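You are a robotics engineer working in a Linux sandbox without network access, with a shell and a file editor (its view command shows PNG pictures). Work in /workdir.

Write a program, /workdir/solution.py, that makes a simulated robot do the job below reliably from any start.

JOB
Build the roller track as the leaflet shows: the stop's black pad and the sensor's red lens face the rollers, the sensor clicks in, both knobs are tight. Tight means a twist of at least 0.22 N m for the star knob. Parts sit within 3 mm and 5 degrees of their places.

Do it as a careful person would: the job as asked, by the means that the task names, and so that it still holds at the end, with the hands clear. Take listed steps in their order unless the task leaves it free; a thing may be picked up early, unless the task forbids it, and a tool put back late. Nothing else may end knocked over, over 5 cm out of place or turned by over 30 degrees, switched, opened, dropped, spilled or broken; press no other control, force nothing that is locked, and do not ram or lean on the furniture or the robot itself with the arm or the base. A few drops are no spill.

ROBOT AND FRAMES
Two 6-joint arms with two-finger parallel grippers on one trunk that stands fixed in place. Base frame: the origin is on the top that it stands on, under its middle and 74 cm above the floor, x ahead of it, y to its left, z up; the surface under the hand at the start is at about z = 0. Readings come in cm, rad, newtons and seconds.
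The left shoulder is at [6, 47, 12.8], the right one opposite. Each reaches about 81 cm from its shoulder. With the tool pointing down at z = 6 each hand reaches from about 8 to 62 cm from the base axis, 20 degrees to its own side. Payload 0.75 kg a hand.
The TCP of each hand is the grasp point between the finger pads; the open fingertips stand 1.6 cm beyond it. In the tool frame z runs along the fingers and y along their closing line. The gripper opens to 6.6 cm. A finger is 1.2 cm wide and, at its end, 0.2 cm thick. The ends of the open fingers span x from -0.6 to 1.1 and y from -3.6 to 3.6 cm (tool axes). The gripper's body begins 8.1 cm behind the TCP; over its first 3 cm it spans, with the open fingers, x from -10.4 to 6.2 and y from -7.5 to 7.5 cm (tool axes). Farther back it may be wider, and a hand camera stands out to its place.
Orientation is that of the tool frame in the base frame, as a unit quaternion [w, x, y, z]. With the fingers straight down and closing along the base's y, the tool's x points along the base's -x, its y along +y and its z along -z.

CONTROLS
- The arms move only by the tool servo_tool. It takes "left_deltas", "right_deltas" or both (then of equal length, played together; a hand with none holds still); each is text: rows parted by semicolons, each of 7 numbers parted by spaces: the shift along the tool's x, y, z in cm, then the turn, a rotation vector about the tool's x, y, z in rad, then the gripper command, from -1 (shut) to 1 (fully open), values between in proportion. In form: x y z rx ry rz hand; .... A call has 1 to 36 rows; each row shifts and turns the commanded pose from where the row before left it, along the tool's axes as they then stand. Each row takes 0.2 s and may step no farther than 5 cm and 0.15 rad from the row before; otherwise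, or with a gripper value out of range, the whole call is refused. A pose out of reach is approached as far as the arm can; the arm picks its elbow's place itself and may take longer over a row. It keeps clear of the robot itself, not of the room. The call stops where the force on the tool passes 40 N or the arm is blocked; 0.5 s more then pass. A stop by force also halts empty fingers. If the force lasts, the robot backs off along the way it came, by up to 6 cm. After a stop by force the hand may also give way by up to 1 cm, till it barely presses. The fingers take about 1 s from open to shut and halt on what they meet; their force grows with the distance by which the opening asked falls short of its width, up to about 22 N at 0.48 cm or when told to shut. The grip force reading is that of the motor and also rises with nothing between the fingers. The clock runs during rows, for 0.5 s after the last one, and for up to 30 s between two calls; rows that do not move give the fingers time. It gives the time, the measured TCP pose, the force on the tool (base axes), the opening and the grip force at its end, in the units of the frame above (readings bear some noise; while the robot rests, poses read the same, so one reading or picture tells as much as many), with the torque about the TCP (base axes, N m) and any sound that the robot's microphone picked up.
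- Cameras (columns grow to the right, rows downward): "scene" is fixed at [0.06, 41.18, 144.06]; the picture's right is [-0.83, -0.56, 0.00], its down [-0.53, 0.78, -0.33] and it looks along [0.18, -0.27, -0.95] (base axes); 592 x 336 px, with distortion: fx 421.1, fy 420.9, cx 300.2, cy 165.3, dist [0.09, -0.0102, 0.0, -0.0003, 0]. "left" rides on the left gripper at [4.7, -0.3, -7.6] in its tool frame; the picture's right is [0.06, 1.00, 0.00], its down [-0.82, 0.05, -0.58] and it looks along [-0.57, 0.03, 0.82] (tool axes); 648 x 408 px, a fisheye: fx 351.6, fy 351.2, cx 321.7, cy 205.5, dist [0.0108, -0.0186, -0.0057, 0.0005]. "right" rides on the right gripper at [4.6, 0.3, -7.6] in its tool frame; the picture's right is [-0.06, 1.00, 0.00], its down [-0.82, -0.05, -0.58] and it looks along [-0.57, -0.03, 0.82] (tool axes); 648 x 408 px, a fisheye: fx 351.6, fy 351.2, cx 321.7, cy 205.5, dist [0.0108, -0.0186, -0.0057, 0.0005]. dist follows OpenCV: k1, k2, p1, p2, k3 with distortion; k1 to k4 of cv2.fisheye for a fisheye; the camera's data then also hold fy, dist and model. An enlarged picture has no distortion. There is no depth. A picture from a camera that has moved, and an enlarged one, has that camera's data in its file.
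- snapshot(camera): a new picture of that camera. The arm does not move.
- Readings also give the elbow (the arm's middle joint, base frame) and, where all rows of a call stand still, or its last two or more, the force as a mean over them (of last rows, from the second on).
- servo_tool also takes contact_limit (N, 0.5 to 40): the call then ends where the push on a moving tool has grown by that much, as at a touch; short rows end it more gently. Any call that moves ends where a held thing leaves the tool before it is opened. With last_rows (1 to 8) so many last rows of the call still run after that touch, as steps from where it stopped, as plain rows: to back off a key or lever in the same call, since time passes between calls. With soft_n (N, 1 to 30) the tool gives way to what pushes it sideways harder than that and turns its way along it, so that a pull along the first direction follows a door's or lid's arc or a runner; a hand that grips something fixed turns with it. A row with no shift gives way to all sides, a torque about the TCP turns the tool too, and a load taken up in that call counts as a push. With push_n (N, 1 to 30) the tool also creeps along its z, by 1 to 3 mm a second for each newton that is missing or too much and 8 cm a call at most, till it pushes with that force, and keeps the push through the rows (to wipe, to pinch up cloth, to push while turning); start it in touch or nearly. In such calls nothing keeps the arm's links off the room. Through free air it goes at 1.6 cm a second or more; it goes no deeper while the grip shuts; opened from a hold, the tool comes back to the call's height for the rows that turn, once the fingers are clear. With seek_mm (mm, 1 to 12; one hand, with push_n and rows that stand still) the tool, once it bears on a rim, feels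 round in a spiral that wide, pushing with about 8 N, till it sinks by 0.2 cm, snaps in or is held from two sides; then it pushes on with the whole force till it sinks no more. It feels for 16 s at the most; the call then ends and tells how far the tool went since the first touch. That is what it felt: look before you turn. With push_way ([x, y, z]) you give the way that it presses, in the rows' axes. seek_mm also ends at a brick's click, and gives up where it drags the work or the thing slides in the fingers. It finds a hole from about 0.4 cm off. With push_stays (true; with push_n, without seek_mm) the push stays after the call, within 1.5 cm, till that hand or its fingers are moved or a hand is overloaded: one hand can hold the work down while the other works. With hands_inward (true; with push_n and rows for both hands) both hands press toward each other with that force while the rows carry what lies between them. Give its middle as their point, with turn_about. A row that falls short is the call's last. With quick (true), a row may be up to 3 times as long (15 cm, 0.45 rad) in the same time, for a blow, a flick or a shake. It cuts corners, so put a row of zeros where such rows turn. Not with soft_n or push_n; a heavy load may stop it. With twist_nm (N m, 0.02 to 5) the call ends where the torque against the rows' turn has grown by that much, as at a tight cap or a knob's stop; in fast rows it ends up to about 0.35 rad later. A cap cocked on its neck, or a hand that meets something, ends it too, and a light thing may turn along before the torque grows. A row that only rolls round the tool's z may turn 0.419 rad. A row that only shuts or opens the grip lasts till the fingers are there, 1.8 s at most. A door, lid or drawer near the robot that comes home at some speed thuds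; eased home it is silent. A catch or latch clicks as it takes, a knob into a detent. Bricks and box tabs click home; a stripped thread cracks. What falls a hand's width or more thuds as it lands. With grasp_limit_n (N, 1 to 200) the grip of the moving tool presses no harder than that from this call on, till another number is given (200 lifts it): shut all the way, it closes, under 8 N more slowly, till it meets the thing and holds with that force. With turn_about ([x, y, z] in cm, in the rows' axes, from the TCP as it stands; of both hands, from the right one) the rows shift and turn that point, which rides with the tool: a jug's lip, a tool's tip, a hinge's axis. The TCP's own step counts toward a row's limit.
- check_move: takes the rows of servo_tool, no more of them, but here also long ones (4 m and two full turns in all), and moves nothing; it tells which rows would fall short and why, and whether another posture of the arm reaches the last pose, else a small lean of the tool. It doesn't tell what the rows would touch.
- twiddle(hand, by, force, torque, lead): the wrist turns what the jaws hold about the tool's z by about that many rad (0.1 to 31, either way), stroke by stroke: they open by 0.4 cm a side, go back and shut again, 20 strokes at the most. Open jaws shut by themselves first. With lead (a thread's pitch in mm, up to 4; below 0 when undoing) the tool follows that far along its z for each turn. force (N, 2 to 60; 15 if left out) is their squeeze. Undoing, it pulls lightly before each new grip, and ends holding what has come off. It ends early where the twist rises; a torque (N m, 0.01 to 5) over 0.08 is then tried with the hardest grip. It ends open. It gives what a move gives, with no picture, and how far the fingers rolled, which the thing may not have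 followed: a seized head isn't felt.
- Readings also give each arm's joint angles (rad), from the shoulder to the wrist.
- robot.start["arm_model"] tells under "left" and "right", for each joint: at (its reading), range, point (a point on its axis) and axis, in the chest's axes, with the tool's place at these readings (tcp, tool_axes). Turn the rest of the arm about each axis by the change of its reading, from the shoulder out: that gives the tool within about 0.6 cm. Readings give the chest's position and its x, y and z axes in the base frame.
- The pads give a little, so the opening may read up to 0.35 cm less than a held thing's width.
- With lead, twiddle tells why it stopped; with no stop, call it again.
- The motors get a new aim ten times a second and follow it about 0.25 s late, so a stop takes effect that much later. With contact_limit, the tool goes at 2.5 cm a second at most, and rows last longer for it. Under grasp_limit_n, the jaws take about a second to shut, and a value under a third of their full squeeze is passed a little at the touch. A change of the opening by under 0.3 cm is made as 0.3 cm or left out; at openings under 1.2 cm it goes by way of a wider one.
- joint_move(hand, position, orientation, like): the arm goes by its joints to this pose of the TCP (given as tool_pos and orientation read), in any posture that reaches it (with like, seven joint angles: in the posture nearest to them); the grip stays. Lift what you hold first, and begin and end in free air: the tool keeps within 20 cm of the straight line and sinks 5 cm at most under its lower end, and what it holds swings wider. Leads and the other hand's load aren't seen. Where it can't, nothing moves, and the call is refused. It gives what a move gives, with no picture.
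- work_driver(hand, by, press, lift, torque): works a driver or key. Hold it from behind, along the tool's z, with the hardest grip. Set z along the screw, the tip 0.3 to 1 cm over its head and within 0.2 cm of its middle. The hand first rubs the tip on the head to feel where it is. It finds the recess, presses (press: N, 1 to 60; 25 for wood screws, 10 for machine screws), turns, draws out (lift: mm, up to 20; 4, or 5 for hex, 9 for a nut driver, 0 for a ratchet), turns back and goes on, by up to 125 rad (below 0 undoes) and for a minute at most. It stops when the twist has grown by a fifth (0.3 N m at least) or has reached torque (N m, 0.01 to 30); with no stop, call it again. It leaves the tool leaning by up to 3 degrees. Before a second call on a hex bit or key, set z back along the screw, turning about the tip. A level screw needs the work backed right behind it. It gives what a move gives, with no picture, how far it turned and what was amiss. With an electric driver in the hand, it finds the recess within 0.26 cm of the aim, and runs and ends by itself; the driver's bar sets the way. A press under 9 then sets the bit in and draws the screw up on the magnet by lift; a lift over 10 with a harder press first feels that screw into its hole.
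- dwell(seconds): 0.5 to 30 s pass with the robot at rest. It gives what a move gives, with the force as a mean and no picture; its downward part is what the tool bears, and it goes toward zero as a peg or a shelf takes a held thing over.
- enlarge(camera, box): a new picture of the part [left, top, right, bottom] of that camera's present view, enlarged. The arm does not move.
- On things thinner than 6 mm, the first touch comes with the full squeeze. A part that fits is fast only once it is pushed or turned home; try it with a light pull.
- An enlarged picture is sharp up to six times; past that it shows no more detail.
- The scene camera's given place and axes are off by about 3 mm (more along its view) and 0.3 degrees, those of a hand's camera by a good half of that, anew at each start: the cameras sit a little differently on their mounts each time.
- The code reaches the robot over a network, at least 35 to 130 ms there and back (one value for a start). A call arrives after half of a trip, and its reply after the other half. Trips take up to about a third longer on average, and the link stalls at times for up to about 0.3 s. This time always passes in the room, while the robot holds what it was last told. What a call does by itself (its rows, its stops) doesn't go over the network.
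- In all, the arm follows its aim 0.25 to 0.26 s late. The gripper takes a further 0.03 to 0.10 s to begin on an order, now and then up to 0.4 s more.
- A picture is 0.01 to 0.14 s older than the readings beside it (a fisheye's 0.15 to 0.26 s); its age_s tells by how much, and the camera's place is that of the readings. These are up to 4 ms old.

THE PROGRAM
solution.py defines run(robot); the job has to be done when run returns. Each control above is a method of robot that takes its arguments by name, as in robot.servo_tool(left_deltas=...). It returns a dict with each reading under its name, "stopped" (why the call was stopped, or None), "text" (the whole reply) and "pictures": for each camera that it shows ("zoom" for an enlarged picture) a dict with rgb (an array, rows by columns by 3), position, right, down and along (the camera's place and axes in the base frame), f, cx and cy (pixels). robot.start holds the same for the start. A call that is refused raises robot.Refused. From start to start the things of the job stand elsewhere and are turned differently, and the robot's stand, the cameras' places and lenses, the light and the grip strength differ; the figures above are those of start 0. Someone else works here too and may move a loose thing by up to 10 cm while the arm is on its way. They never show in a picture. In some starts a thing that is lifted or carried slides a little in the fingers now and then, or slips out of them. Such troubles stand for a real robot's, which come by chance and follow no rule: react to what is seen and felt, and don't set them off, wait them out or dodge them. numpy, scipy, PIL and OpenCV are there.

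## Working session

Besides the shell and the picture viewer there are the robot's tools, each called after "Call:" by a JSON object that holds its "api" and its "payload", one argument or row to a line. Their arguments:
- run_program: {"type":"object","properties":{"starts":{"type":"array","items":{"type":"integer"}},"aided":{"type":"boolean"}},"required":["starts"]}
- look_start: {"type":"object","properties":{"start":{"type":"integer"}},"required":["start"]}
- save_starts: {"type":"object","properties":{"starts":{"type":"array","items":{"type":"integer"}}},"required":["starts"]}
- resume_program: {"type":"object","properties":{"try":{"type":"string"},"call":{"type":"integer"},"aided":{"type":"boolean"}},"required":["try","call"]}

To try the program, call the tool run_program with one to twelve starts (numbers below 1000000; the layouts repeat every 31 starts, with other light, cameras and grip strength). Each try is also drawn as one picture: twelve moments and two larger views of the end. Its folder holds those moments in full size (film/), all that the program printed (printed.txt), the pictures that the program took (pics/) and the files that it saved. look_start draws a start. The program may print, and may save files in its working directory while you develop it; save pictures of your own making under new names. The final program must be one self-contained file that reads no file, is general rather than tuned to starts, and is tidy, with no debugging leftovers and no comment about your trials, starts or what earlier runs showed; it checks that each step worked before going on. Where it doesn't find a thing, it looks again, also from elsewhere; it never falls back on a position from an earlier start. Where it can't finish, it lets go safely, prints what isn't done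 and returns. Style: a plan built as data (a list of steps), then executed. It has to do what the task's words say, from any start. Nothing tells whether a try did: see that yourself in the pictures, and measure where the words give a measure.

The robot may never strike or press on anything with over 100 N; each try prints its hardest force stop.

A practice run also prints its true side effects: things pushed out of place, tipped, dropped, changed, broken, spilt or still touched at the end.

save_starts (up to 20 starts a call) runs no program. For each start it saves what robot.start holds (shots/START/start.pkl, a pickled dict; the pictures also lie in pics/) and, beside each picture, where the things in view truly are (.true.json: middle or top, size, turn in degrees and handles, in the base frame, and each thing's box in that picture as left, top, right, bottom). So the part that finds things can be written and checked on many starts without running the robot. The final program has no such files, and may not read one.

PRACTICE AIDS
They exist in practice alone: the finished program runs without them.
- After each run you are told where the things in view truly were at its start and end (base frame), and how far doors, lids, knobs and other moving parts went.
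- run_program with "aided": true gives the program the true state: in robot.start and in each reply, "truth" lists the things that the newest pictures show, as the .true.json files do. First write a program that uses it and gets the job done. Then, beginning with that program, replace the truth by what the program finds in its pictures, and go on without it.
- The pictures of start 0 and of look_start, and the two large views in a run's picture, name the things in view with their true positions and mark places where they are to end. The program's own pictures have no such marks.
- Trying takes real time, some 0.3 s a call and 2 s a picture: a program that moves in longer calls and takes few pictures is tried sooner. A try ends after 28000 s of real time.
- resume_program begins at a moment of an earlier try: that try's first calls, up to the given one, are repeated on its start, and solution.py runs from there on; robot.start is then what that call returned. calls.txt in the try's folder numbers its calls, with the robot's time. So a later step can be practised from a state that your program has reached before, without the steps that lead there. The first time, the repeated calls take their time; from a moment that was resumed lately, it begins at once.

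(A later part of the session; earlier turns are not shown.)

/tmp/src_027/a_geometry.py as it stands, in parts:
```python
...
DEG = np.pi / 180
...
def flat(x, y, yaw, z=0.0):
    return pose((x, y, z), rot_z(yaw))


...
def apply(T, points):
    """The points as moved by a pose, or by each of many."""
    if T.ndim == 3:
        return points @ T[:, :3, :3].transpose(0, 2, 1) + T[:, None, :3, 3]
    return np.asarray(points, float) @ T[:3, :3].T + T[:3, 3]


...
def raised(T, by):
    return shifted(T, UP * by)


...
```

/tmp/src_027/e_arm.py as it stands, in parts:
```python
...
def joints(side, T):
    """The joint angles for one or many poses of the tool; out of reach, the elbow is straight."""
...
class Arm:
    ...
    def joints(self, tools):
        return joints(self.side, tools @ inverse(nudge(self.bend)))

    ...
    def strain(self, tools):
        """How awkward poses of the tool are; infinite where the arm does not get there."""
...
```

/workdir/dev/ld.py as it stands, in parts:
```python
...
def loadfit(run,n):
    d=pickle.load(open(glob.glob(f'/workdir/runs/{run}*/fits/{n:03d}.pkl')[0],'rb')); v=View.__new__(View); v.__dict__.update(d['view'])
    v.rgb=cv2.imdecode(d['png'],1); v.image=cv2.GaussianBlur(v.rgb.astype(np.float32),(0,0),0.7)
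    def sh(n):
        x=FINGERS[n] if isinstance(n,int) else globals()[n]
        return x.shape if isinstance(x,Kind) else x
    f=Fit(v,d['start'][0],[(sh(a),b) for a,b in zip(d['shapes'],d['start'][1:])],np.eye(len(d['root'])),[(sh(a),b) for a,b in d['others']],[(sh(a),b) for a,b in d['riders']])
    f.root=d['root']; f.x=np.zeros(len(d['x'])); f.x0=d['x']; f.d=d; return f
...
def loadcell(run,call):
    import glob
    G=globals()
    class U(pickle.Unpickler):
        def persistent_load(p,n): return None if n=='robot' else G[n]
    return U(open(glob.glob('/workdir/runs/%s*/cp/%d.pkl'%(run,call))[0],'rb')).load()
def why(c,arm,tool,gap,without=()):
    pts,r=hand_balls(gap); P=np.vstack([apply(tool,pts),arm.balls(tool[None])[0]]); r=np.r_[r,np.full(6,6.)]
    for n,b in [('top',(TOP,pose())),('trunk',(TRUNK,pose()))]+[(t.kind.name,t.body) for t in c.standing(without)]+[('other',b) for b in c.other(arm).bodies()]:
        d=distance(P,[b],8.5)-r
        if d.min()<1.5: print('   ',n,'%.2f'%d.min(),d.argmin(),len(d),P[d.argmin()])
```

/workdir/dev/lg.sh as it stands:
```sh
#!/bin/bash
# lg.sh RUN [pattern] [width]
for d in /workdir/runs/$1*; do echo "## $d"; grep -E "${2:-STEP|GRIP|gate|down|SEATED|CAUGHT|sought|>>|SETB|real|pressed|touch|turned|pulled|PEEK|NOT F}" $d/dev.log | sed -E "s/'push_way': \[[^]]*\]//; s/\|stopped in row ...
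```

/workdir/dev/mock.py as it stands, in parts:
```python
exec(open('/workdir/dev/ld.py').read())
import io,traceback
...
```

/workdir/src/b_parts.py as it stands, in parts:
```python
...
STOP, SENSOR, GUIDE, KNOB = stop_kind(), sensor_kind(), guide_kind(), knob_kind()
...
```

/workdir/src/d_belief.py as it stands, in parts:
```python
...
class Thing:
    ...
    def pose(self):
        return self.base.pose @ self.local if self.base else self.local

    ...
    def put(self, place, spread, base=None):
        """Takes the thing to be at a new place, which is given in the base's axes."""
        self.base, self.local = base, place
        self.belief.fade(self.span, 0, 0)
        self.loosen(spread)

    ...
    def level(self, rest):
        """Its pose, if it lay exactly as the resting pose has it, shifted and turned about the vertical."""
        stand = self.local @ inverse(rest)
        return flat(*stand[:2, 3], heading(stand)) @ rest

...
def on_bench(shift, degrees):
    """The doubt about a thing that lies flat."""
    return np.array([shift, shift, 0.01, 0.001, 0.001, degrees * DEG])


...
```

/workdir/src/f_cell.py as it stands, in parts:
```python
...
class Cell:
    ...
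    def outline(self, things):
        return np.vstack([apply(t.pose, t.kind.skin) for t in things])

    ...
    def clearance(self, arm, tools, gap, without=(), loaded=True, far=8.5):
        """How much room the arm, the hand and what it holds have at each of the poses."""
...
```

```bash
cd /workdir && for s in 31 33 35 37; do echo "--- $s"; bash dev/lg.sh 028_start$s 'STEP|SETB|CAUGHT|STRAY|real|NOT F|heard|DROP|plan|GRIP' 200; done
```

```text
--- 31
## /workdir/runs/028_start31
0|0 ==== STEP survey 0
51|98 real 121s cpu 17s pics 24
51|98 ==== STEP end stop in its slot 0
51|98 plan end stop [('right', 27, '0', [35.0, -47.0]), ('right', 27, '0', [29.0, -10.0])]
63|121 GRIP end stop 1.63 [-0.02 -0.05 -0.02  0.01  0.15 -0.05]
66|127 DROP end stop [ 33.72 -46.3   11.61]
68|130 SETBACK dropped
68|130 ==== STEP end stop in its slot 1
84|165 plan end stop [('right', 27, '0', [35.0, -46.0]), ('right', 27, '0', [29.0, -10.0])]
95|182 GRIP end stop 1.63 [ 0.02 -0.09  0.12  0.29  0.27  0.06]
97|185 plan end stop [('right', 36, '0', [35.0, -46.0]), ('right', 36, '0', [29.0, -10.0])]
102|193 STRAY end stop 0.65 -> 0.86, 554.9 -> 699.5
102|193 plan end stop [('right', 36, '0', [27.0, -11.0]), ('right', 36, '0', [29.0, -10.0])]
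124|220 ==== STEP sensor clicked in 0
124|220 plan sensor [('right', 49, '6', [67.0, -24.0]), ('right', 49, '6', [11.0, -18.0]), ('right', 41, '0', [11.0, -18.0]), ('right', 41, '0', [43.0, -6.0])]
135|237 GRIP sensor 2.07 [ 0.11 -0.1   0.02  0.25  0.19  0.03]
137|240 plan sensor [('right', 72, '0', [66.0, -24.0]), ('right', 72, '6', [11.0, -10.0]), ('right', 41, '0', [11.0, -10.0]), ('right', 41, '0', [43.0, -6.0])]
150|266 plan sensor [('right', 41, '0', [11.0, -10.0]), ('right', 41, '0', [43.0, -6.0])]
161|280 GRIP sensor 2.07 [ 0.04 -0.07  0.12  0.04  0.02  0.15]
163|283 plan sensor [('right', 72, '0', [11.0, -10.0]), ('right', 72, '0', [43.0, -6.0])]
164|289 DROP sensor [43.05 -5.58  7.54]
166|293 SETBACK dropped
166|293 ==== STEP sensor clicked in 1
250|534 plan sensor [('right', 43, '0', [43.0, -6.0]), ('right', 43, '0', [43.0, -6.0])]
261|548 GRIP sensor 2.09 [ 0.08 -0.03  0.07 -0.11 -0.19  0.15]
263|551 plan sensor [('right', 72, '0', [43.0, -6.0]), ('right', 72, '0', [43.0, -6.0])]
294|594   >> servo_tool {} None heard: snap
301|600 ==== STEP guide rail 1 on its pins 0
301|600 plan guide rail [('left', 8, '0', [51.0, 27.0]), ('left', 8, '0', [38.0, 7.0])]
314|628 GRIP guide rail 1.93 [ 0.07  0.04  0.21 -0.09 -0.13  0.32]
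317|633 DROP guide rail [51.05 26.63  9.15]
319|637 SETBACK dropped
319|637 ==== STEP guide rail 1 on its pins 1
347|699 GRIP guide rail 1.52 [-0.06 -0.02 -0.02  0.03  0.14 -0.23]
354|709 STRAY guide rail 0.80 -> 0.95, 765.6 -> 825.2
369|732 GRIP guide rail 1.93 [-0.28  0.11 -0.2  -0.32 -0.46 -0.53]
374|745 plan guide rail [('right', 108, '0', [26.0, 0.0]), ('right', 108, '0', [11.0, -8.0]), ('left', 9, '0', [11.0, -8.0]), ('left', 9, '0', [38.0, 7.0])]
387|766 plan guide rail [('left', 9, '0', [11.0, -8.0]), ('left', 9, '0', [38.0, 7.0])]
396|788 STRAY guide rail 0.00 -> 0.79, 6.7 -> 146.7
396|788 SETBACK the guide rail has been moved
396|788 ==== STEP guide rail 1 on its pins 2
396|788 plan guide rail [('right', 79, '5', [56.0, -9.0]), ('right', 79, '4', [38.0, 7.0])]
410|822 GRIP guide rail 1.91 [ 0.11 -0.13  0.1   0.18  0.18  0.52]
412|826 plan guide rail [('right', 108, '0', [56.0, -9.0]), ('right', 108, '2', [38.0, 7.0])]
436|857 ==== STEP star knob 1 tight 0
436|857 plan star knob [('left', 0, '0', [34.0, 47.0]), ('left', 0, '0', [38.0, 7.0])]
451|890 GRIP star knob 3.24 [-0.17  0.08  0.02  0.14 -0.18  0.24]
454|896 DROP star knob [33.66 45.97 14.4 ]
455|898   >> servo_tool {} None heard: thud
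456|900 SETBACK dropped
456|900 ==== STEP star knob 1 tight 1
472|953 plan star knob [('left', 65, '6', [41.0, 50.0]), ('left', 65, '9', [59.0, 49.0]), ('left', 60, '7', [59.0, 49.0]), ('left', 60, '8', [38.0, 48.0]), ('left', 5, '0', [38.0, 48.0]), ('left', 5, 
484|978 GRIP star knob 3.24 [ 0.06  0.07  0.16  0.34  0.24 -0.03]
486|981 plan star knob [('left', 180, '0', [41.0, 50.0]), ('left', 180, '7', [59.0, 49.0]), ('left', 60, '7', [59.0, 49.0]), ('left', 60, '8', [38.0, 48.0]), ('left', 5, '0', [38.0, 48.0]), ('left', 5
498|1006 plan star knob [('left', 60, '7', [59.0, 49.0]), ('left', 60, '8', [38.0, 48.0]), ('left', 0, '0', [38.0, 48.0]), ('left', 0, '0', [38.0, 7.0])]
506|1028 SETBACK the star knob is not where it was
506|1028 ==== STEP star knob 1 tight 2
521|1081 plan star knob [('left', 29, '8', [59.0, 49.0]), ('left', 29, '6', [54.0, 41.0]), ('left', 0, '0', [54.0, 41.0]), ('left', 0, '0', [38.0, 7.0])]
532|1098 GRIP star knob 3.24 [ 0.01  0.04 -0.02 -0.3  -0.14 -0.14]
534|1101 plan star knob [('left', 180, '0', [59.0, 49.0]), ('left', 180, '6', [54.0, 41.0]), ('left', 0, '0', [54.0, 41.0]), ('left', 0, '0', [38.0, 7.0])]
546|1127 plan star knob [('left', 5, '0', [54.0, 41.0]), ('left', 5, '0', [38.0, 7.0])]
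558|1144 GRIP star knob 3.24 [ 0.1  -0.11  0.11  0.01  0.55 -0.31]
560|1147 plan star knob [('left', 180, '0', [54.0, 41.0]), ('left', 180, '0', [38.0, 7.0])]
650|1294 ==== STEP hands clear 0
651|1301 real 1439s cpu 226s pics 170
--- 33
## /workdir/runs/028_start33
0|0 ==== STEP survey 0
74|146 real 172s cpu 17s pics 30
74|146 ==== STEP end stop in its slot 0
74|146 plan end stop [('right', 26, '0', [39.0, -41.0]), ('right', 26, '0', [28.0, -11.0])]
86|167 GRIP end stop 1.65 [ 0.08 -0.08  0.12 -0.    0.04  0.15]
89|172 DROP end stop [ 38.01 -40.79  11.54]
91|176 SETBACK dropped
91|176 ==== STEP end stop in its slot 1
107|210 plan end stop [('right', 26, '0', [36.0, -41.0]), ('right', 26, '0', [28.0, -11.0])]
119|227 GRIP end stop 1.63 [-0.03  0.04  0.13  0.04 -0.13  0.11]
121|230 plan end stop [('right', 36, '0', [36.0, -41.0]), ('right', 36, '0', [28.0, -11.0])]
145|263 ==== STEP sensor clicked in 0
145|263 plan sensor [('right', 52, '0', [46.0, -35.0]), ('right', 52, '0', [11.0, -19.0]), ('right', 48, '4', [11.0, -19.0]), ('right', 48, '7', [25.0, 3.0]), ('right', 41, '0', [25.0, 3.0]), ('right'
157|289 GRIP sensor 2.1 [ 0.03  0.06  0.12 -0.13  0.04 -0.26]
159|292 plan sensor [('right', 72, '0', [46.0, -35.0]), ('right', 72, '0', [11.0, -19.0]), ('right', 48, '4', [11.0, -19.0]), ('right', 48, '7', [25.0, 3.0]), ('right', 41, '0', [25.0, 3.0]), ('right'
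170|314 plan sensor [('right', 48, '4', [11.0, -19.0]), ('right', 48, '7', [25.0, 3.0]), ('right', 41, '0', [25.0, 3.0]), ('right', 41, '0', [42.0, -8.0])]
181|331 GRIP sensor 2.1 [-0.15 -0.    0.21 -0.02  0.19  0.09]
183|334 plan sensor [('right', 72, '0', [11.0, -19.0]), ('right', 72, '7', [25.0, 3.0]), ('right', 41, '0', [25.0, 3.0]), ('right', 41, '0', [42.0, -8.0])]
197|360 plan sensor [('right', 41, '0', [25.0, 3.0]), ('right', 41, '0', [42.0, -8.0])]
212|384 GRIP sensor 2.1 [ 0.05 -0.06  0.1   0.4  -0.07  0.01]
214|387 plan sensor [('right', 72, '0', [25.0, 3.0]), ('right', 72, '0', [42.0, -8.0])]
215|392 DROP sensor [42.39 -8.07  7.76]
217|395 SETBACK dropped
217|395 ==== STEP sensor clicked in 1
302|625 plan sensor [('right', 41, '0', [42.0, -8.0]), ('right', 41, '0', [42.0, -8.0])]
314|640 GRIP sensor 2.1 [-0.01  0.05  0.44  0.32  0.22 -0.09]
316|643 plan sensor [('right', 72, '0', [42.0, -8.0]), ('right', 72, '0', [42.0, -8.0])]
346|687   >> servo_tool {} None heard: snap
353|693 ==== STEP guide rail 1 on its pins 0
353|693 plan guide rail [('right', 58, '1', [49.0, -12.0]), ('right', 58, '2', [39.0, 5.0])]
365|713 GRIP guide rail 1.95 [ 0.05  0.24  0.18 -0.19  0.1  -0.09]
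368|718 DROP guide rail [ 48.8  -11.78  11.  ]
369|720   >> servo_tool {} None heard: thud
370|721 SETBACK dropped
370|721 ==== STEP guide rail 1 on its pins 1
396|767 GRIP guide rail 1.5 [-0.02  0.01  0.16 -0.33 -0.13  0.03]
398|770 SETBACK the guide rail has slipped out
398|770 ==== STEP guide rail 1 on its pins 2
425|816 GRIP guide rail 1.5 [ 0.01  0.06  0.13 -0.34 -0.12  0.46]
445|846 GRIP guide rail 1.95 [ 0.02  0.1   0.25  0.19 -0.05 -0.15]
450|856 plan guide rail [('left', 108, '0', [30.0, 0.0]), ('left', 108, '0', [39.0, 5.0])]
472|881 ==== STEP star knob 1 tight 0
472|881 plan star knob [('left', 0, '1', [60.0, 31.0]), ('left', 0, '0', [39.0, 5.0])]
485|900 GRIP star knob 3.26 [ 0.01  0.06 -0.17 -0.18 -0.28 -0.1 ]
488|905 DROP star knob [57.45 31.96 12.49]
489|907   >> servo_tool {} None heard: thud
490|908 SETBACK dropped
490|908 ==== STEP star knob 1 tight 1
506|960 plan star knob [('left', 39, '3', [54.0, 44.0]), ('left', 39, '3', [61.0, 43.0]), ('left', 0, '0', [61.0, 43.0]), ('left', 0, '0', [39.0, 6.0])]
518|984 GRIP star knob 3.26 [-0.03  0.02  0.08  0.18  0.02  0.09]
520|987 plan star knob [('left', 180, '0', [54.0, 44.0]), ('left', 180, '3', [61.0, 42.0]), ('left', 3, '0', [61.0, 42.0]), ('left', 3, '0', [39.0, 6.0])]
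532|1011 plan star knob [('left', 0, '0', [61.0, 42.0]), ('left', 0, '0', [39.0, 6.0])]
545|1028 GRIP star knob 3.26 [ 0.09 -0.06 -0.06 -0.13  0.18  0.02]
547|1031 plan star knob [('left', 180, '0', [61.0, 42.0]), ('left', 180, '0', [39.0, 6.0])]
632|1170 ==== STEP hands clear 0
633|1177 real 1326s cpu 195s pics 167
--- 35
## /workdir/runs/028_start35
0|0 ==== STEP survey 0
53|109 real 135s cpu 19s pics 23
53|109 ==== STEP end stop in its slot 0
53|109 plan end stop [('right', 28, '0', [30.0, -55.0]), ('right', 28, '0', [13.0, -10.0])]
66|128 GRIP end stop 1.64 [ 0.24  0.04  0.05 -0.24  0.53  0.06]
68|131 SETBACK the end stop has slipped out
68|131 ==== STEP end stop in its slot 1
85|168 plan end stop [('right', 28, '0', [31.0, -55.0]), ('right', 28, '0', [13.0, -10.0])]
97|186 GRIP end stop 1.64 [ 0.01 -0.03  0.05  0.21 -0.16  0.03]
100|191 DROP end stop [ 30.19 -55.3   11.74]
102|195 SETBACK dropped
102|195 ==== STEP end stop in its slot 2
118|230 plan end stop [('right', 28, '0', [29.0, -55.0]), ('right', 28, '0', [13.0, -10.0])]
130|248 GRIP end stop 1.64 [-0.    0.23  0.13 -0.14  0.23  0.26]
132|251 plan end stop [('right', 36, '0', [29.0, -55.0]), ('right', 36, '0', [13.0, -10.0])]
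159|285 ==== STEP sensor clicked in 0
159|285 plan sensor [('right', 51, '1', [67.0, -35.0]), ('right', 51, '1', [43.0, -19.0]), ('right', 49, '5', [43.0, -19.0]), ('right', 49, '9', [20.0, -22.0])]
170|306 GRIP sensor 2.09 [-0.35  0.09 -0.12  0.06 -0.58  0.05]
172|309 plan sensor [('right', 72, '0', [66.0, -35.0]), ('right', 72, '1', [43.0, -19.0]), ('right', 49, '5', [43.0, -19.0]), ('right', 49, '9', [20.0, -22.0])]
185|336 plan sensor [('right', 49, '5', [43.0, -19.0]), ('right', 49, '9', [20.0, -22.0])]
197|352 GRIP sensor 2.09 [-0.17  0.11  0.03 -0.24 -0.15 -0.17]
199|356 plan sensor [('right', 72, '0', [43.0, -19.0]), ('right', 72, '9', [20.0, -22.0])]
201|370 DROP sensor [ 20.48 -22.59   7.74]
203|373 SETBACK dropped
203|373 ==== STEP sensor clicked in 1
229|460 SETBACK no way is seen to bring the sensor to its place
229|460 ==== STEP sensor clicked in 2
247|526 SETBACK no way is seen to bring the sensor to its place
247|526 ==== STEP sensor clicked in 3
265|592 SETBACK no way is seen to bring the sensor to its place
265|592 ==== STEP sensor clicked in 4
283|660 SETBACK no way is seen to bring the sensor to its place
283|660 ==== STEP sensor clicked in 5
301|730 SETBACK no way is seen to bring the sensor to its place
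301|730 ==== STEP sensor clicked in 6
320|794 SETBACK no way is seen to bring the sensor to its place
320|794 ==== STEP sensor clicked in 7
339|862 SETBACK no way is seen to bring the sensor to its place
339|862 ==== STEP hands clear 0
341|875 real 1036s cpu 255s pics 110
--- 37
## /workdir/runs/028_start37
0|0 ==== STEP survey 0
50|89 real 113s cpu 17s pics 24
50|89 ==== STEP end stop in its slot 0
50|89 plan end stop [('right', 25, '1', [27.0, -35.0]), ('right', 25, '0', [11.0, -13.0]), ('left', 6, '1', [11.0, -13.0]), ('left', 6, '0', [42.0, 5.0])]
62|112 GRIP end stop 1.63 [ 0.    0.06 -0.05 -0.06 -0.07  0.2 ]
65|117 DROP end stop [ 25.99 -34.87  12.06]
67|120 SETBACK dropped
67|120 ==== STEP end stop in its slot 1
83|159 plan end stop [('right', 25, '1', [25.0, -35.0]), ('right', 25, '0', [11.0, -13.0]), ('left', 6, '1', [11.0, -13.0]), ('left', 6, '0', [42.0, 5.0])]
94|176 GRIP end stop 1.63 [ 0.06 -0.01  0.19  0.18  0.02  0.21]
96|179 plan end stop [('right', 36, '0', [24.0, -35.0]), ('right', 36, '0', [11.0, -13.0]), ('left', 6, '1', [11.0, -13.0]), ('left', 6, '0', [42.0, 5.0])]
108|199 plan end stop [('left', 6, '1', [11.0, -13.0]), ('left', 6, '0', [43.0, 4.0])]
124|227 GRIP end stop 1.63 [-0.    0.    0.03 -0.09 -0.06 -0.14]
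126|230 plan end stop [('left', 36, '0', [11.0, -12.0]), ('left', 36, '0', [43.0, 5.0])]
146|255 ==== STEP sensor clicked in 0
146|255 plan sensor [('right', 49, '5', [50.0, -35.0]), ('right', 49, '6', [12.0, -9.0]), ('left', 2, '0', [12.0, -9.0]), ('left', 2, '0', [43.0, 19.0])]
158|276 GRIP sensor 2.07 [-0.06 -0.09  0.08  0.23 -0.19 -0.27]
160|279 plan sensor [('right', 72, '0', [50.0, -34.0]), ('right', 72, '6', [12.0, -9.0]), ('left', 2, '0', [12.0, -9.0]), ('left', 2, '0', [43.0, 19.0])]
173|304 plan sensor [('left', 2, '0', [12.0, -9.0]), ('left', 2, '0', [43.0, 19.0])]
185|328 GRIP sensor 2.07 [0.16 0.03 0.34 0.17 0.27 0.11]
187|331 plan sensor [('left', 72, '0', [12.0, -9.0]), ('left', 72, '0', [43.0, 19.0])]
188|339 DROP sensor [42.82 19.31  8.01]
190|342 SETBACK dropped
190|342 ==== STEP sensor clicked in 1
309|707 plan sensor [('left', 15, '0', [43.0, 20.0]), ('left', 15, '1', [22.0, 5.0]), ('left', 13, '5', [22.0, 5.0]), ('left', 13, '8', [43.0, 19.0])]
321|736 GRIP sensor 2.11 [ 0.05  0.08  0.04  0.11  0.39 -0.16]
323|739 plan sensor [('left', 72, '0', [43.0, 20.0]), ('left', 72, '1', [22.0, 5.0]), ('left', 13, '5', [22.0, 5.0]), ('left', 13, '8', [43.0, 19.0])]
337|770 plan sensor [('left', 13, '5', [22.0, 5.0]), ('left', 13, '8', [43.0, 19.0])]
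348|786 GRIP sensor 2.07 [-0.    0.03  0.13  0.04 -0.27 -0.12]
350|789 plan sensor [('left', 72, '0', [22.0, 5.0]), ('left', 72, '8', [43.0, 19.0])]
383|843   >> servo_tool {} None heard: snap
390|849 ==== STEP guide rail 1 on its pins 0
390|849 plan guide rail [('left', 9, '0', [53.0, 34.0]), ('left', 9, '0', [29.0, 19.0])]
401|864 GRIP guide rail 1.96 [-0.05  0.01  0.14 -0.14 -0.03  0.31]
404|869 DROP guide rail [52.16 33.97 10.99]
406|872 SETBACK dropped
406|872 ==== STEP guide rail 1 on its pins 1
435|929 GRIP guide rail 1.51 [-0.1   0.1   0.27 -0.17 -0.29  0.05]
453|957 GRIP guide rail 1.96 [-0.07  0.04  0.01 -0.1   0.06 -0.24]
458|969 plan guide rail [('right', 108, '0', [30.0, 0.0]), ('right', 108, '0', [11.0, -17.0]), ('left', 13, '2', [11.0, -17.0]), ('left', 13, '1', [29.0, 19.0])]
469|988 plan guide rail [('left', 13, '2', [11.0, -17.0]), ('left', 13, '1', [29.0, 19.0])]
482|1012 GRIP guide rail 1.96 [ 0.02 -0.06  0.06  0.24 -0.01  0.18]
484|1016 plan guide rail [('left', 108, '0', [11.0, -17.0]), ('left', 108, '1', [29.0, 19.0])]
495|1032 CAUGHT
507|1054 ==== STEP star knob 1 tight 0
507|1054 plan star knob [('left', 5, '0', [43.0, 51.0]), ('left', 5, '0', [29.0, 19.0])]
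518|1070 GRIP star knob 3.25 [-0.04 -0.08  0.08  0.08 -0.1   0.81]
521|1076 DROP star knob [41.88 51.23 14.02]
522|1077   >> servo_tool {} None heard: thud
523|1079 SETBACK dropped
523|1079 ==== STEP star knob 1 tight 1
540|1132 plan star knob [('left', 41, '5', [42.0, 51.0]), ('left', 41, '7', [55.0, 48.0]), ('left', 5, '0', [55.0, 48.0]), ('left', 5, '0', [29.0, 19.0])]
553|1152 GRIP star knob 3.25 [ 0.03  0.01 -0.13 -0.44 -0.05 -0.44]
555|1155 plan star knob [('left', 180, '0', [42.0, 51.0]), ('left', 180, '7', [55.0, 48.0]), ('left', 0, '0', [55.0, 48.0]), ('left', 0, '0', [29.0, 19.0])]
567|1179 plan star knob [('left', 0, '0', [55.0, 48.0]), ('left', 0, '0', [29.0, 19.0])]
579|1196 GRIP star knob 3.25 [ 0.07  0.13  0.18 -0.02  0.08 -0.09]
581|1199 plan star knob [('left', 180, '0', [55.0, 48.0]), ('left', 180, '0', [29.0, 19.0])]
665|1340 ==== STEP hands clear 0
666|1348 real 1521s cpu 245s pics 177
```

```bash
cd /workdir && awk -F'|' '$1>=203 && $1<=247' runs/028_start35/dev.log | cut -c1-220 | head -90; cat dev/ld.py
```

```text
203|373 SETBACK dropped
203|373 ==== STEP sensor clicked in 1
205|376 travel right [ 18.76 -25.6   22.88] routes [0.44] 2.44 2.50
209|386 sweep right sensor 0.67 [ 14.16 -29.78   0.  ]
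210|386 sort sensor ['-6.2/0.36', '5.9/0.44', '-24.7/0.28', '-34.9/0.21']
210|386 fit#64 no right z x1.4 sensor m0.44 n181 d0.30/12.6 e[-0.06 -0.88  1.3 ]
210|386 sweep right sensor 0.57 [ 15.14 -27.41   0.  ]
210|386 sort sensor ['6.3/0.43', '-7.0/0.36', '0.5/0.40', '-3.4/0.38']
210|386 fit#65 no right z x0.6 sensor m0.43 n206 d0.23/5.9 e[0.68 0.93 1.3 ]
210|386 sweep right sensor 0.36 [ 31.48 -37.57   2.21]
210|386 sweep right sensor 0.35 [ 29.38 -32.17   2.21]
210|386 travel right [ 26.45 -27.58  15.24] routes [0.5] 2.50 2.50
213|398 sweep right sensor 0.43 [ 12.72 -26.06   1.09]
214|398 sort sensor ['-24.5/0.29', '-7.8/0.39', '-37.9/0.24', '-10.5/0.36']
214|398 fit#66 no right z x3.4 sensor m0.39 n147 d1.79/23.9 e[0.39 1.75 0.29]
214|398 sweep right sensor 0.38 [ 15.94 -31.2    3.71]
214|398 sort sensor ['16.2/0.48', '12.8/0.47', '23.3/0.53', '-35.9/0.18']
214|398 fit#67 no right z x0.8 sensor m0.53 n183 d0.42/6.6 e[ 2.18 -0.57  3.22]
214|398 sweep right sensor 0.34 [ 19.34 -28.61   4.5 ]
214|398 sweep right sensor 0.31 [ 12.13 -30.14   1.09]
214|398 travel right [ 12.97 -19.94  15.24] routes [0.5] 2.50 2.50
218|415 sweep right sensor 0.63 [ 12.73 -30.39   2.21]
219|415 sort sensor ['49.0/0.57', '125.6/0.78', '130.7/0.85', '158.1/0.88']
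219|415 fit#68  right z x2.7 sensor m0.88 n340 d2.02/13.1 e[-0.52  0.03  1.1 ]
219|415 travel right [ 14.93 -28.09  14.24] routes [0.5] 2.50 2.50
222|426 sweep right sensor 0.60 [ 13.27 -30.49   0.71]
222|426 sweep right sensor 0.58 [ 13.87 -29.9    0.  ]
222|426 sweep right sensor 0.47 [ 15.36 -26.88   0.8 ]
222|426 sweep right sensor 0.60 [ 13.87 -29.83   4.2 ]
222|426 sweep right sensor 0.43 [ 13.54 -30.94   1.09]
222|426 sweep right sensor 0.42 [ 15.94 -27.3    1.09]
222|426    guess 150 m0.90 n301 [ 14.3  -28.69   0.72] up [-0.06 -0.97  0.24] e[ 0.   -0.09 -0.08]
222|426    guess 119 m0.88 n250 [ 14.37 -28.76   0.55] up [ 0.02 -0.98  0.21] e[ 0.07 -0.16 -0.25]
222|426    guess 104 m0.81 n254 [ 14.3  -28.81   1.43] up [0.06 0.98 0.16] e[-0.   -0.21  0.63]
222|426    guess 101 m0.80 n256 [ 14.3  -28.81   1.44] up [-0.06  0.98 -0.16] e[ 0.   -0.21  0.64]
222|426 fit#69 guess right z x0.1 sensor m0.91 n301 d0.01/0.0 e[ 0.   -0.09 -0.08]
222|426 travel right [ 21.13 -33.39  11.63] routes [0.5] 2.50 2.50
225|447    guess 240 m0.90 n492 [ 14.33 -28.74   0.56] up [ 0.02 -0.98  0.21] e[ 0.03 -0.14 -0.24]
225|447    guess 219 m0.80 n545 [ 14.26 -28.68   0.74] up [-0.06 -0.97  0.25] e[-0.04 -0.08 -0.06]
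225|447    guess 160 m0.79 n421 [ 14.25 -28.84   1.15] up [-0.02  0.98  0.21] e[-0.05 -0.24  0.35]
225|447    guess 157 m0.73 n492 [ 14.32 -28.74   0.55] up [-0.02 -0.98 -0.21] e[ 0.02 -0.14 -0.25]
225|447 fit#70 guess right z x1.5 sensor m0.31 n243 d0.12/0.0 e[ 0.03 -0.14 -0.24]
225|447 travel right [  7.71 -24.34  11.63] routes [0.5] 2.50 2.50
229|460    guess 364 m0.90 n749 [ 14.4  -28.79   0.56] up [ 0.02 -0.98  0.21] e[ 0.1  -0.19 -0.24]
229|460    guess 283 m0.76 n800 [ 14.3  -28.72   0.73] up [-0.06 -0.97  0.23] e[-0.   -0.12 -0.07]
229|460    guess 259 m0.81 n653 [ 14.33 -28.89   1.15] up [-0.02  0.98  0.21] e[ 0.03 -0.29  0.35]
229|460    guess 252 m0.75 n748 [ 14.39 -28.78   0.55] up [-0.02 -0.98 -0.21] e[ 0.09 -0.18 -0.25]
229|460 fit#71 guess right z x1.5 sensor m0.71 n258 d0.13/0.1 e[ 0.1  -0.19 -0.24]
229|460 SETBACK no way is seen to bring the sensor to its place
229|460 ==== STEP sensor clicked in 2
229|460 travel right [ 14.77 -28.3   23.12] routes [0.5] 2.50 2.50
232|472 sweep right sensor 0.66 [ 13.8  -29.91   4.2 ]
233|472 sort sensor ['-20.1/0.28', '-17.3/0.27', '-19.0/0.29', '-18.3/0.29']
233|472 fit#72 no right z x0.9 sensor m0.27 n132 d0.34/9.7 e[-0.79 -1.23  1.3 ]
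233|472 sweep right sensor 0.39 [ 25.57 -38.63   2.21]
233|472 sweep right sensor 0.38 [ 29.4  -37.79   2.21]
233|472 sweep right sensor 0.38 [ 15.   -27.28   4.2 ]
233|472 sort sensor ['-40.0/0.12', '-45.2/0.14', '-34.9/0.24', '-33.4/0.14']
233|472 fit#73 no right z x1.7 sensor m0.14 n123 d0.13/20.6 e[0.7  1.62 1.3 ]
233|472 travel right [ 20.94 -33.16  15.23] routes [0.5] 2.50 2.50
236|484 sweep right sensor 0.62 [ 14.46 -31.42   2.21]
237|484 sort sensor ['-2.1/0.40', '58.9/0.60', '125.8/0.84', '174.8/0.93']
237|484 fit#74  right z x3.0 sensor m0.93 n338 d2.14/16.1 e[ 0.7  -0.79  1.1 ]
237|484 travel right [ 14.79 -27.89  14.41] routes [0.5] 2.50 2.50
240|495 sweep right sensor 0.59 [ 13.14 -30.59   2.21]
240|495 sweep right sensor 0.59 [ 13.74 -30.01   0.  ]
240|495 sweep right sensor 0.47 [ 15.22 -26.98   0.8 ]
240|495 sweep right sensor 0.59 [ 13.74 -29.94   4.2 ]
240|495 sweep right sensor 0.41 [ 13.7  -30.75   1.09]
240|495 sweep right sensor 0.40 [ 16.46 -28.29   1.09]
240|495    guess 142 m0.88 n302 [ 14.38 -28.76   0.81] up [ 0.05 -0.97  0.22] e[ 0.08 -0.16  0.01]
240|495    guess 120 m0.88 n252 [ 14.33 -28.72   0.72] up [-0.02 -0.98  0.22] e[ 0.03 -0.12 -0.08]
240|495    guess 104 m0.81 n255 [ 14.28 -28.83   1.44] up [0.06 0.98 0.17] e[-0.02 -0.23  0.64]
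240|495    guess 101 m0.80 n257 [ 14.29 -28.83   1.44] up [-0.06  0.98 -0.16] e[-0.01 -0.23  0.64]
240|495 fit#75 guess right z x0.3 sensor m0.88 n302 d0.02/0.0 e[ 0.08 -0.16  0.01]
240|495 travel right [ 21.05 -33.13  11.8 ] routes [0.5] 2.50 2.50
243|512    guess 244 m0.89 n497 [ 14.3  -28.72   0.72] up [-0.02 -0.98  0.22] e[-0.   -0.12 -0.08]
243|512    guess 238 m0.84 n545 [ 14.35 -28.75   0.77] up [ 0.05 -0.98  0.21] e[ 0.05 -0.15 -0.03]
243|512    guess 213 m0.85 n497 [ 14.29 -28.76   0.75] up [ 0.   -0.98  0.19] e[-0.01 -0.16 -0.05]
243|512    guess 158 m0.78 n423 [ 14.24 -28.83   1.32] up [0.02 0.98 0.22] e[-0.06 -0.23  0.52]
243|512 fit#76 guess right z x0.6 sensor m0.91 n245 d0.03/0.1 e[-0.   -0.12 -0.08]
243|512 travel right [  7.53 -24.22  11.8 ] routes [0.5] 2.50 2.50
247|526    guess 348 m0.87 n751 [ 14.35 -28.74   0.72] up [-0.02 -0.98  0.22] e[ 0.05 -0.14 -0.08]
247|526    guess 340 m0.83 n804 [ 14.38 -28.77   0.77] up [ 0.05 -0.98  0.21] e[ 0.08 -0.17 -0.03]
247|526    guess 328 m0.86 n752 [ 14.37 -28.78   0.7 ] up [ 0.01 -0.98  0.2 ] e[ 0.07 -0.18 -0.1 ]
247|526    guess 235 m0.76 n654 [ 14.3  -28.86   1.32] up [0.02 0.98 0.22] e[ 0.   -0.26  0.52]
247|526 fit#77 guess right z x0.9 sensor m0.80 n255 d0.05/0.1 e[ 0.05 -0.14 -0.08]
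247|526 SETBACK no way is seen to bring the sensor to its place
247|526 ==== STEP sensor clicked in 3
247|526 travel right [ 14.72 -28.21  23.12] routes [0.5] 2.50 2.50
import glob,json,pickle,sys,os,time
sys.path.insert(0,"/workdir/dev"); import hooks; DEV=hooks.Dev(globals()); DEV.opt={}; DEV.f=sys.stdout
for _f in sorted(glob.glob('/workdir/src/*.py')): exec(compile(''.join('\n' if l.rstrip().endswith('#F') else l for l in open(_f)),_f,'exec'))
np.set_printoptions(precision=2,suppress=True,linewidth=170)
def q2R(q): return Rotation.from_quat([q[1],q[2],q[3],q[0]]).as_matrix()
def overlay(view,edges,scale=2,search=2.5):
    im=cv2.resize(view.rgb,None,fx=scale,fy=scale,interpolation=cv2.INTER_CUBIC)
    for e in edges:
        if not len(e) or e.view is not view: continue
        o,s=e.search(search)
        for p,n,oo,ss in zip(e.pixels,e.across,o,s):
            c=(0,255,0) if ss>0 and abs(oo)<1.2 else (255,0,255) if ss==0 else (255,128,0)
            cv2.circle(im,tuple(int(v) for v in ((p+.5)*scale-.5)*16),12,c,-1,cv2.LINE_AA,4)
    return im
def show(ims,cols=2,out='a'):
    w=max(i.shape[1] for i in ims); h=max(i.shape[0] for i in ims); M=np.zeros((h*((len(ims)+cols-1)//cols),w*cols,3),np.uint8)
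    for k,i in enumerate(ims): M[k//cols*h:k//cols*h+i.shape[0],k%cols*w:k%cols*w+i.shape[1]]=i
    cv2.imwrite(f'/workdir/pics/{out}.png',M[...,::-1])
def tpose(t):
    T=flat(*t['centre'][:2],t['yaw']*DEG)
    return T@pose((-2.25,-1.4,0)) if t['name']=='track frame' else T
def loadfit(run,n):
    d=pickle.load(open(glob.glob(f'/workdir/runs/{run}*/fits/{n:03d}.pkl')[0],'rb')); v=View.__new__(View); v.__dict__.update(d['view'])
    v.rgb=cv2.imdecode(d['png'],1); v.image=cv2.GaussianBlur(v.rgb.astype(np.float32),(0,0),0.7)
    def sh(n):
        x=FINGERS[n] if isinstance(n,int) else globals()[n]
        return x.shape if isinstance(x,Kind) else x
    f=Fit(v,d['start'][0],[(sh(a),b) for a,b in zip(d['shapes'],d['start'][1:])],np.eye(len(d['root'])),[(sh(a),b) for a,b in d['others']],[(sh(a),b) for a,b in d['riders']])
    f.root=d['root']; f.x=np.zeros(len(d['x'])); f.x0=d['x']; f.d=d; return f
def ov(f,scale=1): return overlay(f.view,[e for _,e,_ in f.edges()],scale)
def parfit(fits,make,P,steps,rounds=2):
    """coordinate search on shape parameters for the summed score"""
    def val(P):
        S=make(P); t=0
        for f in fits: f.shapes[0]=S; x=f.x.copy(); f.refine((4,3)); t+=f.match[0]; f.xn=f.x; f.x=x
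        return t/len(fits)
    best=val(P)
    for s in steps:
      for r in range(rounds):
        for k in P:
            for d in (s,-s):
                Q=dict(P); Q[k]+=d; v=val(Q)
                if v>best:
                    best,P=v,Q
                    for f in fits: f.x=f.xn
                    break
      print(s,round(best,3),{k:round(v,3) for k,v in P.items()})
    val(P); return P
def loadcell(run,call):
    import glob
    G=globals()
    class U(pickle.Unpickler):
        def persistent_load(p,n): return None if n=='robot' else G[n]
    return U(open(glob.glob('/workdir/runs/%s*/cp/%d.pkl'%(run,call))[0],'rb')).load()
def why(c,arm,tool,gap,without=()):
    pts,r=hand_balls(gap); P=np.vstack([apply(tool,pts),arm.balls(tool[None])[0]]); r=np.r_[r,np.full(6,6.)]
    for n,b in [('top',(TOP,pose())),('trunk',(TRUNK,pose()))]+[(t.kind.name,t.body) for t in c.standing(without)]+[('other',b) for b in c.other(arm).bodies()]:
        d=distance(P,[b],8.5)-r
        if d.min()<1.5: print('   ',n,'%.2f'%d.min(),d.argmin(),len(d),P[d.argmin()])
```

```bash
cd /workdir && awk -F'|' '$1>=166 && $1<=250' runs/028_start31/dev.log | cut -c1-180 | grep -v travel | head -120
```

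```text
166|293 SETBACK dropped
166|293 ==== STEP sensor clicked in 1
171|302 sweep right sensor 0.52 [42.36 -6.24  8.7 ]
172|302 sort sensor ['22.5/0.55', '-0.7/0.40', '-5.9/0.39', '-0.1/0.41']
172|302 fit#64 no right z x2.6 sensor m0.55 n171 d2.02/8.6 e[-0.63 -0.44  2.2 ]
172|302 sweep right sensor 0.34 [57.37 -5.34  1.09]
172|302 sweep right sensor 0.33 [43.27 -1.74  3.71]
172|302 sweep right sensor 0.32 [ 54.97 -10.14   5.59]
175|311 sweep right sensor 0.45 [42.96 -6.24  7.2 ]
176|311 sort sensor ['-0.1/0.40', '52.6/0.61', '90.8/0.91', '-3.2/0.40']
176|311 fit#65  right z x1.2 sensor m0.91 n180 d0.70/8.8 e[-0.03 -0.44  0.7 ]
176|311 fit#66 no right z x1.2 sensor m0.91 n180 d0.70/8.8 e[-0.21  0.01  0.16]
176|311 sweep right sensor 0.37 [42.06 -3.84  4.2 ]
176|311 sort sensor ['60.8/0.84', '12.3/0.47', '27.3/0.58', '55.2/0.71']
176|311 fit#67  right z x2.5 sensor m0.84 n146 d1.90/8.5 e[-0.93  1.96 -2.3 ]
176|311 fit#68 no right z x2.5 sensor m0.84 n146 d1.90/8.5 e[-0.59  0.94 -0.82]
176|311 sweep right sensor 0.34 [ 24.07 -21.54   2.21]
176|311 sweep right sensor 0.32 [ 62.18 -11.4    5.59]
179|325 sweep right sensor 0.41 [41.46 -5.27  4.5 ]
180|325 sort sensor ['-10.1/0.36', '-28.8/0.30', '25.7/0.57', '-7.7/0.37']
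180|325 fit#69 no right z x3.2 sensor m0.57 n179 d2.54/8.9 e[-2.13  0.46  2.2 ]
180|325 sweep right sensor 0.40 [ 37.27 -21.25   2.59]
180|325 sweep right sensor 0.37 [48.2  -8.64  0.8 ]
180|325 sort sensor ['-53.5/0.23', '-82.1/0.07', '-51.4/0.07', '-51.8/0.20']
180|325 fit#70 no right z x2.9 sensor m0.07 n144 d0.77/30.4 e[ 3.84 -1.   -3.54]
180|325 sweep right sensor 0.37 [ 32.77 -20.95   2.59]
184|344 sweep left sensor 0.53 [42.67 -5.42  7.2 ]
185|344 sort sensor ['-32.8/0.22', '53.9/0.72', '90.4/0.81', '14.3/0.50']
185|344 fit#71  left z x0.9 sensor m0.81 n222 d0.56/6.0 e[-0.33  0.46  0.7 ]
185|344 fit#72 no left z x0.9 sensor m0.81 n222 d0.56/6.0 e[-0.35  0.28  0.16]
185|344 sweep left sensor 0.43 [43.87 -7.52  4.2 ]
185|344 sort sensor ['-4.1/0.38', '-16.1/0.27', '52.9/0.68', '31.4/0.66']
185|344 fit#73  left z x3.6 sensor m0.68 n212 d2.88/6.1 e[ 0.87 -1.64 -2.3 ]
185|344 fit#74 no left z x3.6 sensor m0.68 n212 d2.88/6.1 e[-0.12 -0.01 -0.24]
185|344 sweep left sensor 0.37 [ 45.61 -11.79   1.09]
185|344 sort sensor ['-1.1/0.41', '-40.4/0.16', '-24.4/0.26', '-16.5/0.30']
185|344 fit#75 no left z x2.1 sensor m0.41 n133 d1.61/6.9 e[ 1.47 -4.04 -3.31]
185|344 sweep left sensor 0.36 [41.25 -3.16  8.7 ]
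185|344 sort sensor ['-28.0/0.26', '-53.3/0.10', '-41.9/0.08', '-55.4/0.17']
185|344 fit#76 no left z x1.0 sensor m0.26 n203 d0.29/11.7 e[-1.83  2.86  2.2 ]
188|358 sweep left sensor 0.50 [49.32 -5.42  0.71]
189|358 sort sensor ['-28.9/0.30', '-35.9/0.29', '-22.9/0.32', '-77.5/0.16']
189|358 fit#77 no left z x1.3 sensor m0.32 n262 d1.38/12.9 e[ 6.57 -1.64 -3.38]
189|358 sweep left sensor 0.46 [45.52 -5.41  1.09]
189|358 sort sensor ['-25.0/0.27', '-7.8/0.37', '13.2/0.47', '2.3/0.43']
189|358 fit#78 no left z x0.6 sensor m0.47 n193 d0.27/4.6 e[ 4.17 -0.44 -3.31]
189|358 sweep left sensor 0.45 [41.8 -5.5  8.7]
189|358 sort sensor ['-93.8/0.09', '-2.5/0.40', '-19.5/0.33', '-19.4/0.31']
189|358 fit#79 no left z x2.4 sensor m0.40 n202 d1.92/4.5 e[-1.76  0.15  2.2 ]
189|358 sweep left sensor 0.43 [44.85 -5.35  1.5 ]
189|358 sort sensor ['-54.4/0.12', '-32.8/0.19', '4.0/0.43', '-13.8/0.35']
189|358 fit#80 no left z x0.9 sensor m0.43 n170 d0.86/6.5 e[ 1.47  0.16 -0.8 ]
192|374 sweep left sensor 0.54 [42.66 -4.52  4.5 ]
193|374 sort sensor ['-74.9/0.10', '-62.0/0.20', '-52.8/0.20', '-17.7/0.33']
193|374 fit#81 no left z x2.4 sensor m0.33 n212 d0.12/28.6 e[-0.34  1.2   2.2 ]
193|374 sweep left sensor 0.47 [42.67 -6.92  5.7 ]
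193|374 sweep left sensor 0.40 [42.67 -9.62  4.2 ]
193|374 sort sensor ['5.7/0.46', '0.3/0.41', '-20.4/0.27', '-31.9/0.21']
193|374 fit#82 no left z x1.2 sensor m0.46 n99 d0.62/10.7 e[-0.33 -3.74 -2.3 ]
193|374 sweep left sensor 0.39 [ 33.52 -21.18   4.09]
194|374 sort sensor ['-19.5/0.32', '-30.6/0.28', '-13.4/0.35', '-49.0/0.21']
194|374 fit#83 no left z x1.7 sensor m0.35 n225 d0.84/17.2 e[ -7.83 -14.54  -0.31]
197|387 sweep scene sensor 0.30 [ 33.   -27.9    0.71]
197|387 sweep scene sensor 0.29 [60.3  -2.7   0.71]
197|387 sweep scene sensor 0.29 [60.3  -5.4   0.71]
197|387 sweep scene sensor 0.28 [ 17.4  -27.     0.71]
200|393 sweep left sensor 0.32 [60.3  -3.    0.71]
200|393 sweep left sensor 0.31 [60.3  -7.5   0.71]
200|393 sweep left sensor 0.30 [ 60.3  -11.1    0.71]
200|393 sweep left sensor 0.29 [60.3  -0.    0.71]
204|402 sweep right sensor 0.32 [45.    0.6   0.71]
204|402 sweep right sensor 0.28 [59.46 -5.77  0.71]
204|402 sweep right sensor 0.28 [ 29.1  -27.     0.71]
204|402 sweep right sensor 0.27 [ 21.9  -32.4    0.71]
208|412 sweep left sensor 0.34 [43.5  -9.6   0.71]
208|412 sweep left sensor 0.28 [48.6  28.5   0.71]
208|412 sweep left sensor 0.26 [ 44.7  -12.9    0.71]
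208|412 sweep left sensor 0.26 [ 41.4  -19.5    0.71]
212|423 sweep right sensor 0.26 [42.15  1.22  0.71]
212|423 sweep right sensor 0.24 [ 33.3  -21.6    0.71]
212|423 sweep right sensor 0.23 [ 57.66 -15.83   0.71]
212|423 sweep right sensor 0.22 [43.78 -1.05  0.71]
216|434 sweep left sensor 0.28 [60.3  -5.7   0.71]
216|434 sweep left sensor 0.28 [ 59.46 -12.23   0.71]
216|434 sweep left sensor 0.27 [ 31.57 -17.94   0.71]
216|434 sweep left sensor 0.27 [60.   -3.    0.71]
220|444 sweep right sensor 0.28 [ 60.   -12.9    0.71]
220|444 sweep right sensor 0.28 [60.   -3.    0.71]
220|444 sweep right sensor 0.28 [60.   -8.4   0.71]
220|444 sweep right sensor 0.28 [43.26 -5.63  0.71]
224|455 sweep left sensor 0.25 [49.5  38.7   0.71]
224|455 sweep left sensor 0.25 [28.8  32.4   0.71]
224|455 sweep left sensor 0.25 [48.36 31.27  0.71]
224|455 sweep left sensor 0.25 [26.1  32.4   0.71]
228|467 sweep right sensor 0.26 [60.   -6.    0.71]
228|467 sweep right sensor 0.25 [60.   -9.9   0.71]
228|467 sweep right sensor 0.25 [ 54.92 -69.02   0.71]
228|467 sweep right sensor 0.25 [57.36 15.67  0.71]
232|477 sweep left sensor 0.38 [44.85 -7.18  0.71]
232|477 sweep left sensor 0.33 [60.3  -5.4   0.71]
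232|477 sweep left sensor 0.33 [60.3  -9.3   0.71]
232|477 sweep left sensor 0.33 [60.3   0.6   0.71]
236|488 sweep right sensor 0.33 [60.3   3.3   0.71]
236|488 sweep right sensor 0.30 [23.4  22.2   0.71]
236|488 sweep right sensor 0.27 [ 27.9  -21.6    0.71]
236|488 sweep right sensor 0.26 [42.9  -3.6   0.71]
237|488 sweep scene sensor 0.30 [60.3  -2.7   0.71]
237|488 sweep scene sensor 0.29 [60.3  -5.4   0.71]
237|488 sweep scene sensor 0.28 [60.3  -9.9   0.71]
237|488 sweep scene sensor 0.28 [45.   -4.8   0.71]
240|495 sweep scene sensor 0.45 [42.3 -5.4  8.7]
241|495 sort sensor ['21.5/0.73', '22.5/0.77', '27.3/0.78', '20.5/0.76']
241|495 fit#84  scene z x1.1 sensor m0.78 n73 d0.60/9.4 e[-0.7  0.4  2.2]
244|510 sweep right sensor 0.37 [43.13 -2.52  3.71]
244|510 sweep right sensor 0.50 [42.52 -5.74  3.  ]
244|510 sweep right sensor 0.32 [43.66 -8.12  3.8 ]
244|510 sweep right sensor 0.47 [42.83 -5.6   7.2 ]
244|510 sweep right sensor 0.35 [42.83 -6.72  5.59]
244|510 sweep right sensor 0.36 [42.83 -2.52  5.59]
244|510    guess 81 m0.95 n149 [43.11 -5.53  4.13] up [ 0.03 -0.04  1.  ] e[-0.19  0.27 -0.27]
```

```bash
cd /workdir && cat > /tmp/t1.py <<'E'
exec(open('/workdir/dev/ld.py').read())
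c=loadcell('028_start35',229)
s=[t for t in c.things if t.kind is SENSOR][0]
T=flat(14.3,-28.7,0)
import itertools
f=loadfit('028_start35',77); P=f.start[1]; print(P)
s.put(P,on_bench(.3,2))
for r in SENSOR.rests: print(np.abs(apply(s.level(r),SENSOR.skin)-c.outline([s])).max())
for arm in c.arms:
    for k,g in enumerate(SENSOR.grasps):
        tool=P@g.pose
        if -tool[2,2]>np.cos(60*DEG):
            print(arm.name,k,'tilt %.0f'%np.degrees(np.arccos(-tool[2,2])),'strain',arm.strain(tool),arm.strain(raised(tool,2.5)),'q',arm.joints(tool),'clr',c.clearance(arm,[tool,tool@pose((0,0,-2.5))],g.width+1.5,[s],loaded=False))
            if arm.name=='right': why(c,arm,tool,g.width+1.5,[s])
E
python3 /tmp/t1.py
```

```text
[[  0.91   0.07   0.41  13.46]
 [ -0.42   0.21   0.88 -30.66]
 [ -0.02  -0.98   0.22   0.56]
 [  0.     0.     0.     1.  ]]
4.049332365441735
4.405161422986492
0.261146427282412
4.810585398899082
2.954688672133278
2.8132384404193864
left 8 tilt 57 strain inf inf q [ 1.3   1.37  0.2   0.8   0.88 -0.99] clr [-1.78 -1.79]
left 9 tilt 57 strain inf inf q [1.3  1.38 0.2  0.8  0.88 2.14] clr [-2.6  -1.25]
left 24 tilt 47 strain inf inf q [ 1.32  1.33  0.2   0.59  1.01 -0.83] clr [-1.55 -1.17]
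left 25 tilt 47 strain inf inf q [1.32 1.33 0.2  0.6  1.01 2.3 ] clr [-1.3  -0.26]
left 26 tilt 35 strain inf inf q [ 1.36  1.28  0.2   0.4   1.18 -0.7 ] clr [-1.04  0.87]
left 27 tilt 35 strain inf inf q [1.35 1.29 0.2  0.4  1.18 2.43] clr [-0.81  0.66]
right 8 tilt 57 strain inf inf q [1.13 0.51 1.95 0.01 1.69 3.12] clr [-1.78 -1.79]
    top -1.02 165 175 [ 21.   -17.9    0.08]
    frame -1.78 163 175 [ 20.47 -19.14   2.19]
    end stop -1.50 160 175 [ 14.7  -12.64   4.32]
right 9 tilt 57 strain 8.193291720773745 8.193293651820273 q [ 1.13  0.53  1.94  0.01  1.68 -0.02] clr [-2.6  -1.25]
    top -2.60 153 175 [ 22.53 -16.19  -1.5 ]
    frame -1.52 157 175 [ 19.98 -11.3    0.74]
    end stop -1.52 159 175 [ 14.36 -13.43   5.67]
right 24 tilt 47 strain inf inf q [1.13 0.38 2.05 0.01 1.54 3.12] clr [-1.55 -1.17]
    top 0.56 1 175 [ 16.56 -28.76   0.56]
    frame -1.19 163 175 [ 20.27 -19.66   4.04]
    end stop -1.55 141 175 [ 15.35 -16.42   4.68]
right 25 tilt 47 strain 5.587941564430478 5.587941641182321 q [ 1.13  0.4   2.04  0.01  1.54 -0.02] clr [-1.3  -0.26]
    top -0.08 153 175 [ 22.58 -16.19   1.02]
    frame -1.30 154 175 [ 20.59 -15.26   1.06]
    end stop -1.14 116 175 [ 16.88 -18.33   5.82]
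right 26 tilt 35 strain inf inf q [1.13 0.22 2.17 0.01 1.37 3.12] clr [-1.04  0.87]
    top 0.60 1 175 [ 16.63 -28.63   0.6 ]
    frame -0.63 165 175 [ 20.8  -18.53   4.6 ]
    end stop -1.04 162 175 [ 17.25 -19.13   6.1 ]
right 27 tilt 35 strain 3.117936086656589 3.117929194272317 q [ 1.13  0.24  2.15  0.01  1.36 -0.02] clr [-0.81  0.66]
    top 0.77 59 175 [ 16.55 -28.78   0.77]
    frame 0.11 153 175 [ 22.52 -16.44   3.95]
    end stop -0.81 149 175 [ 17.07 -17.87   6.58]
```

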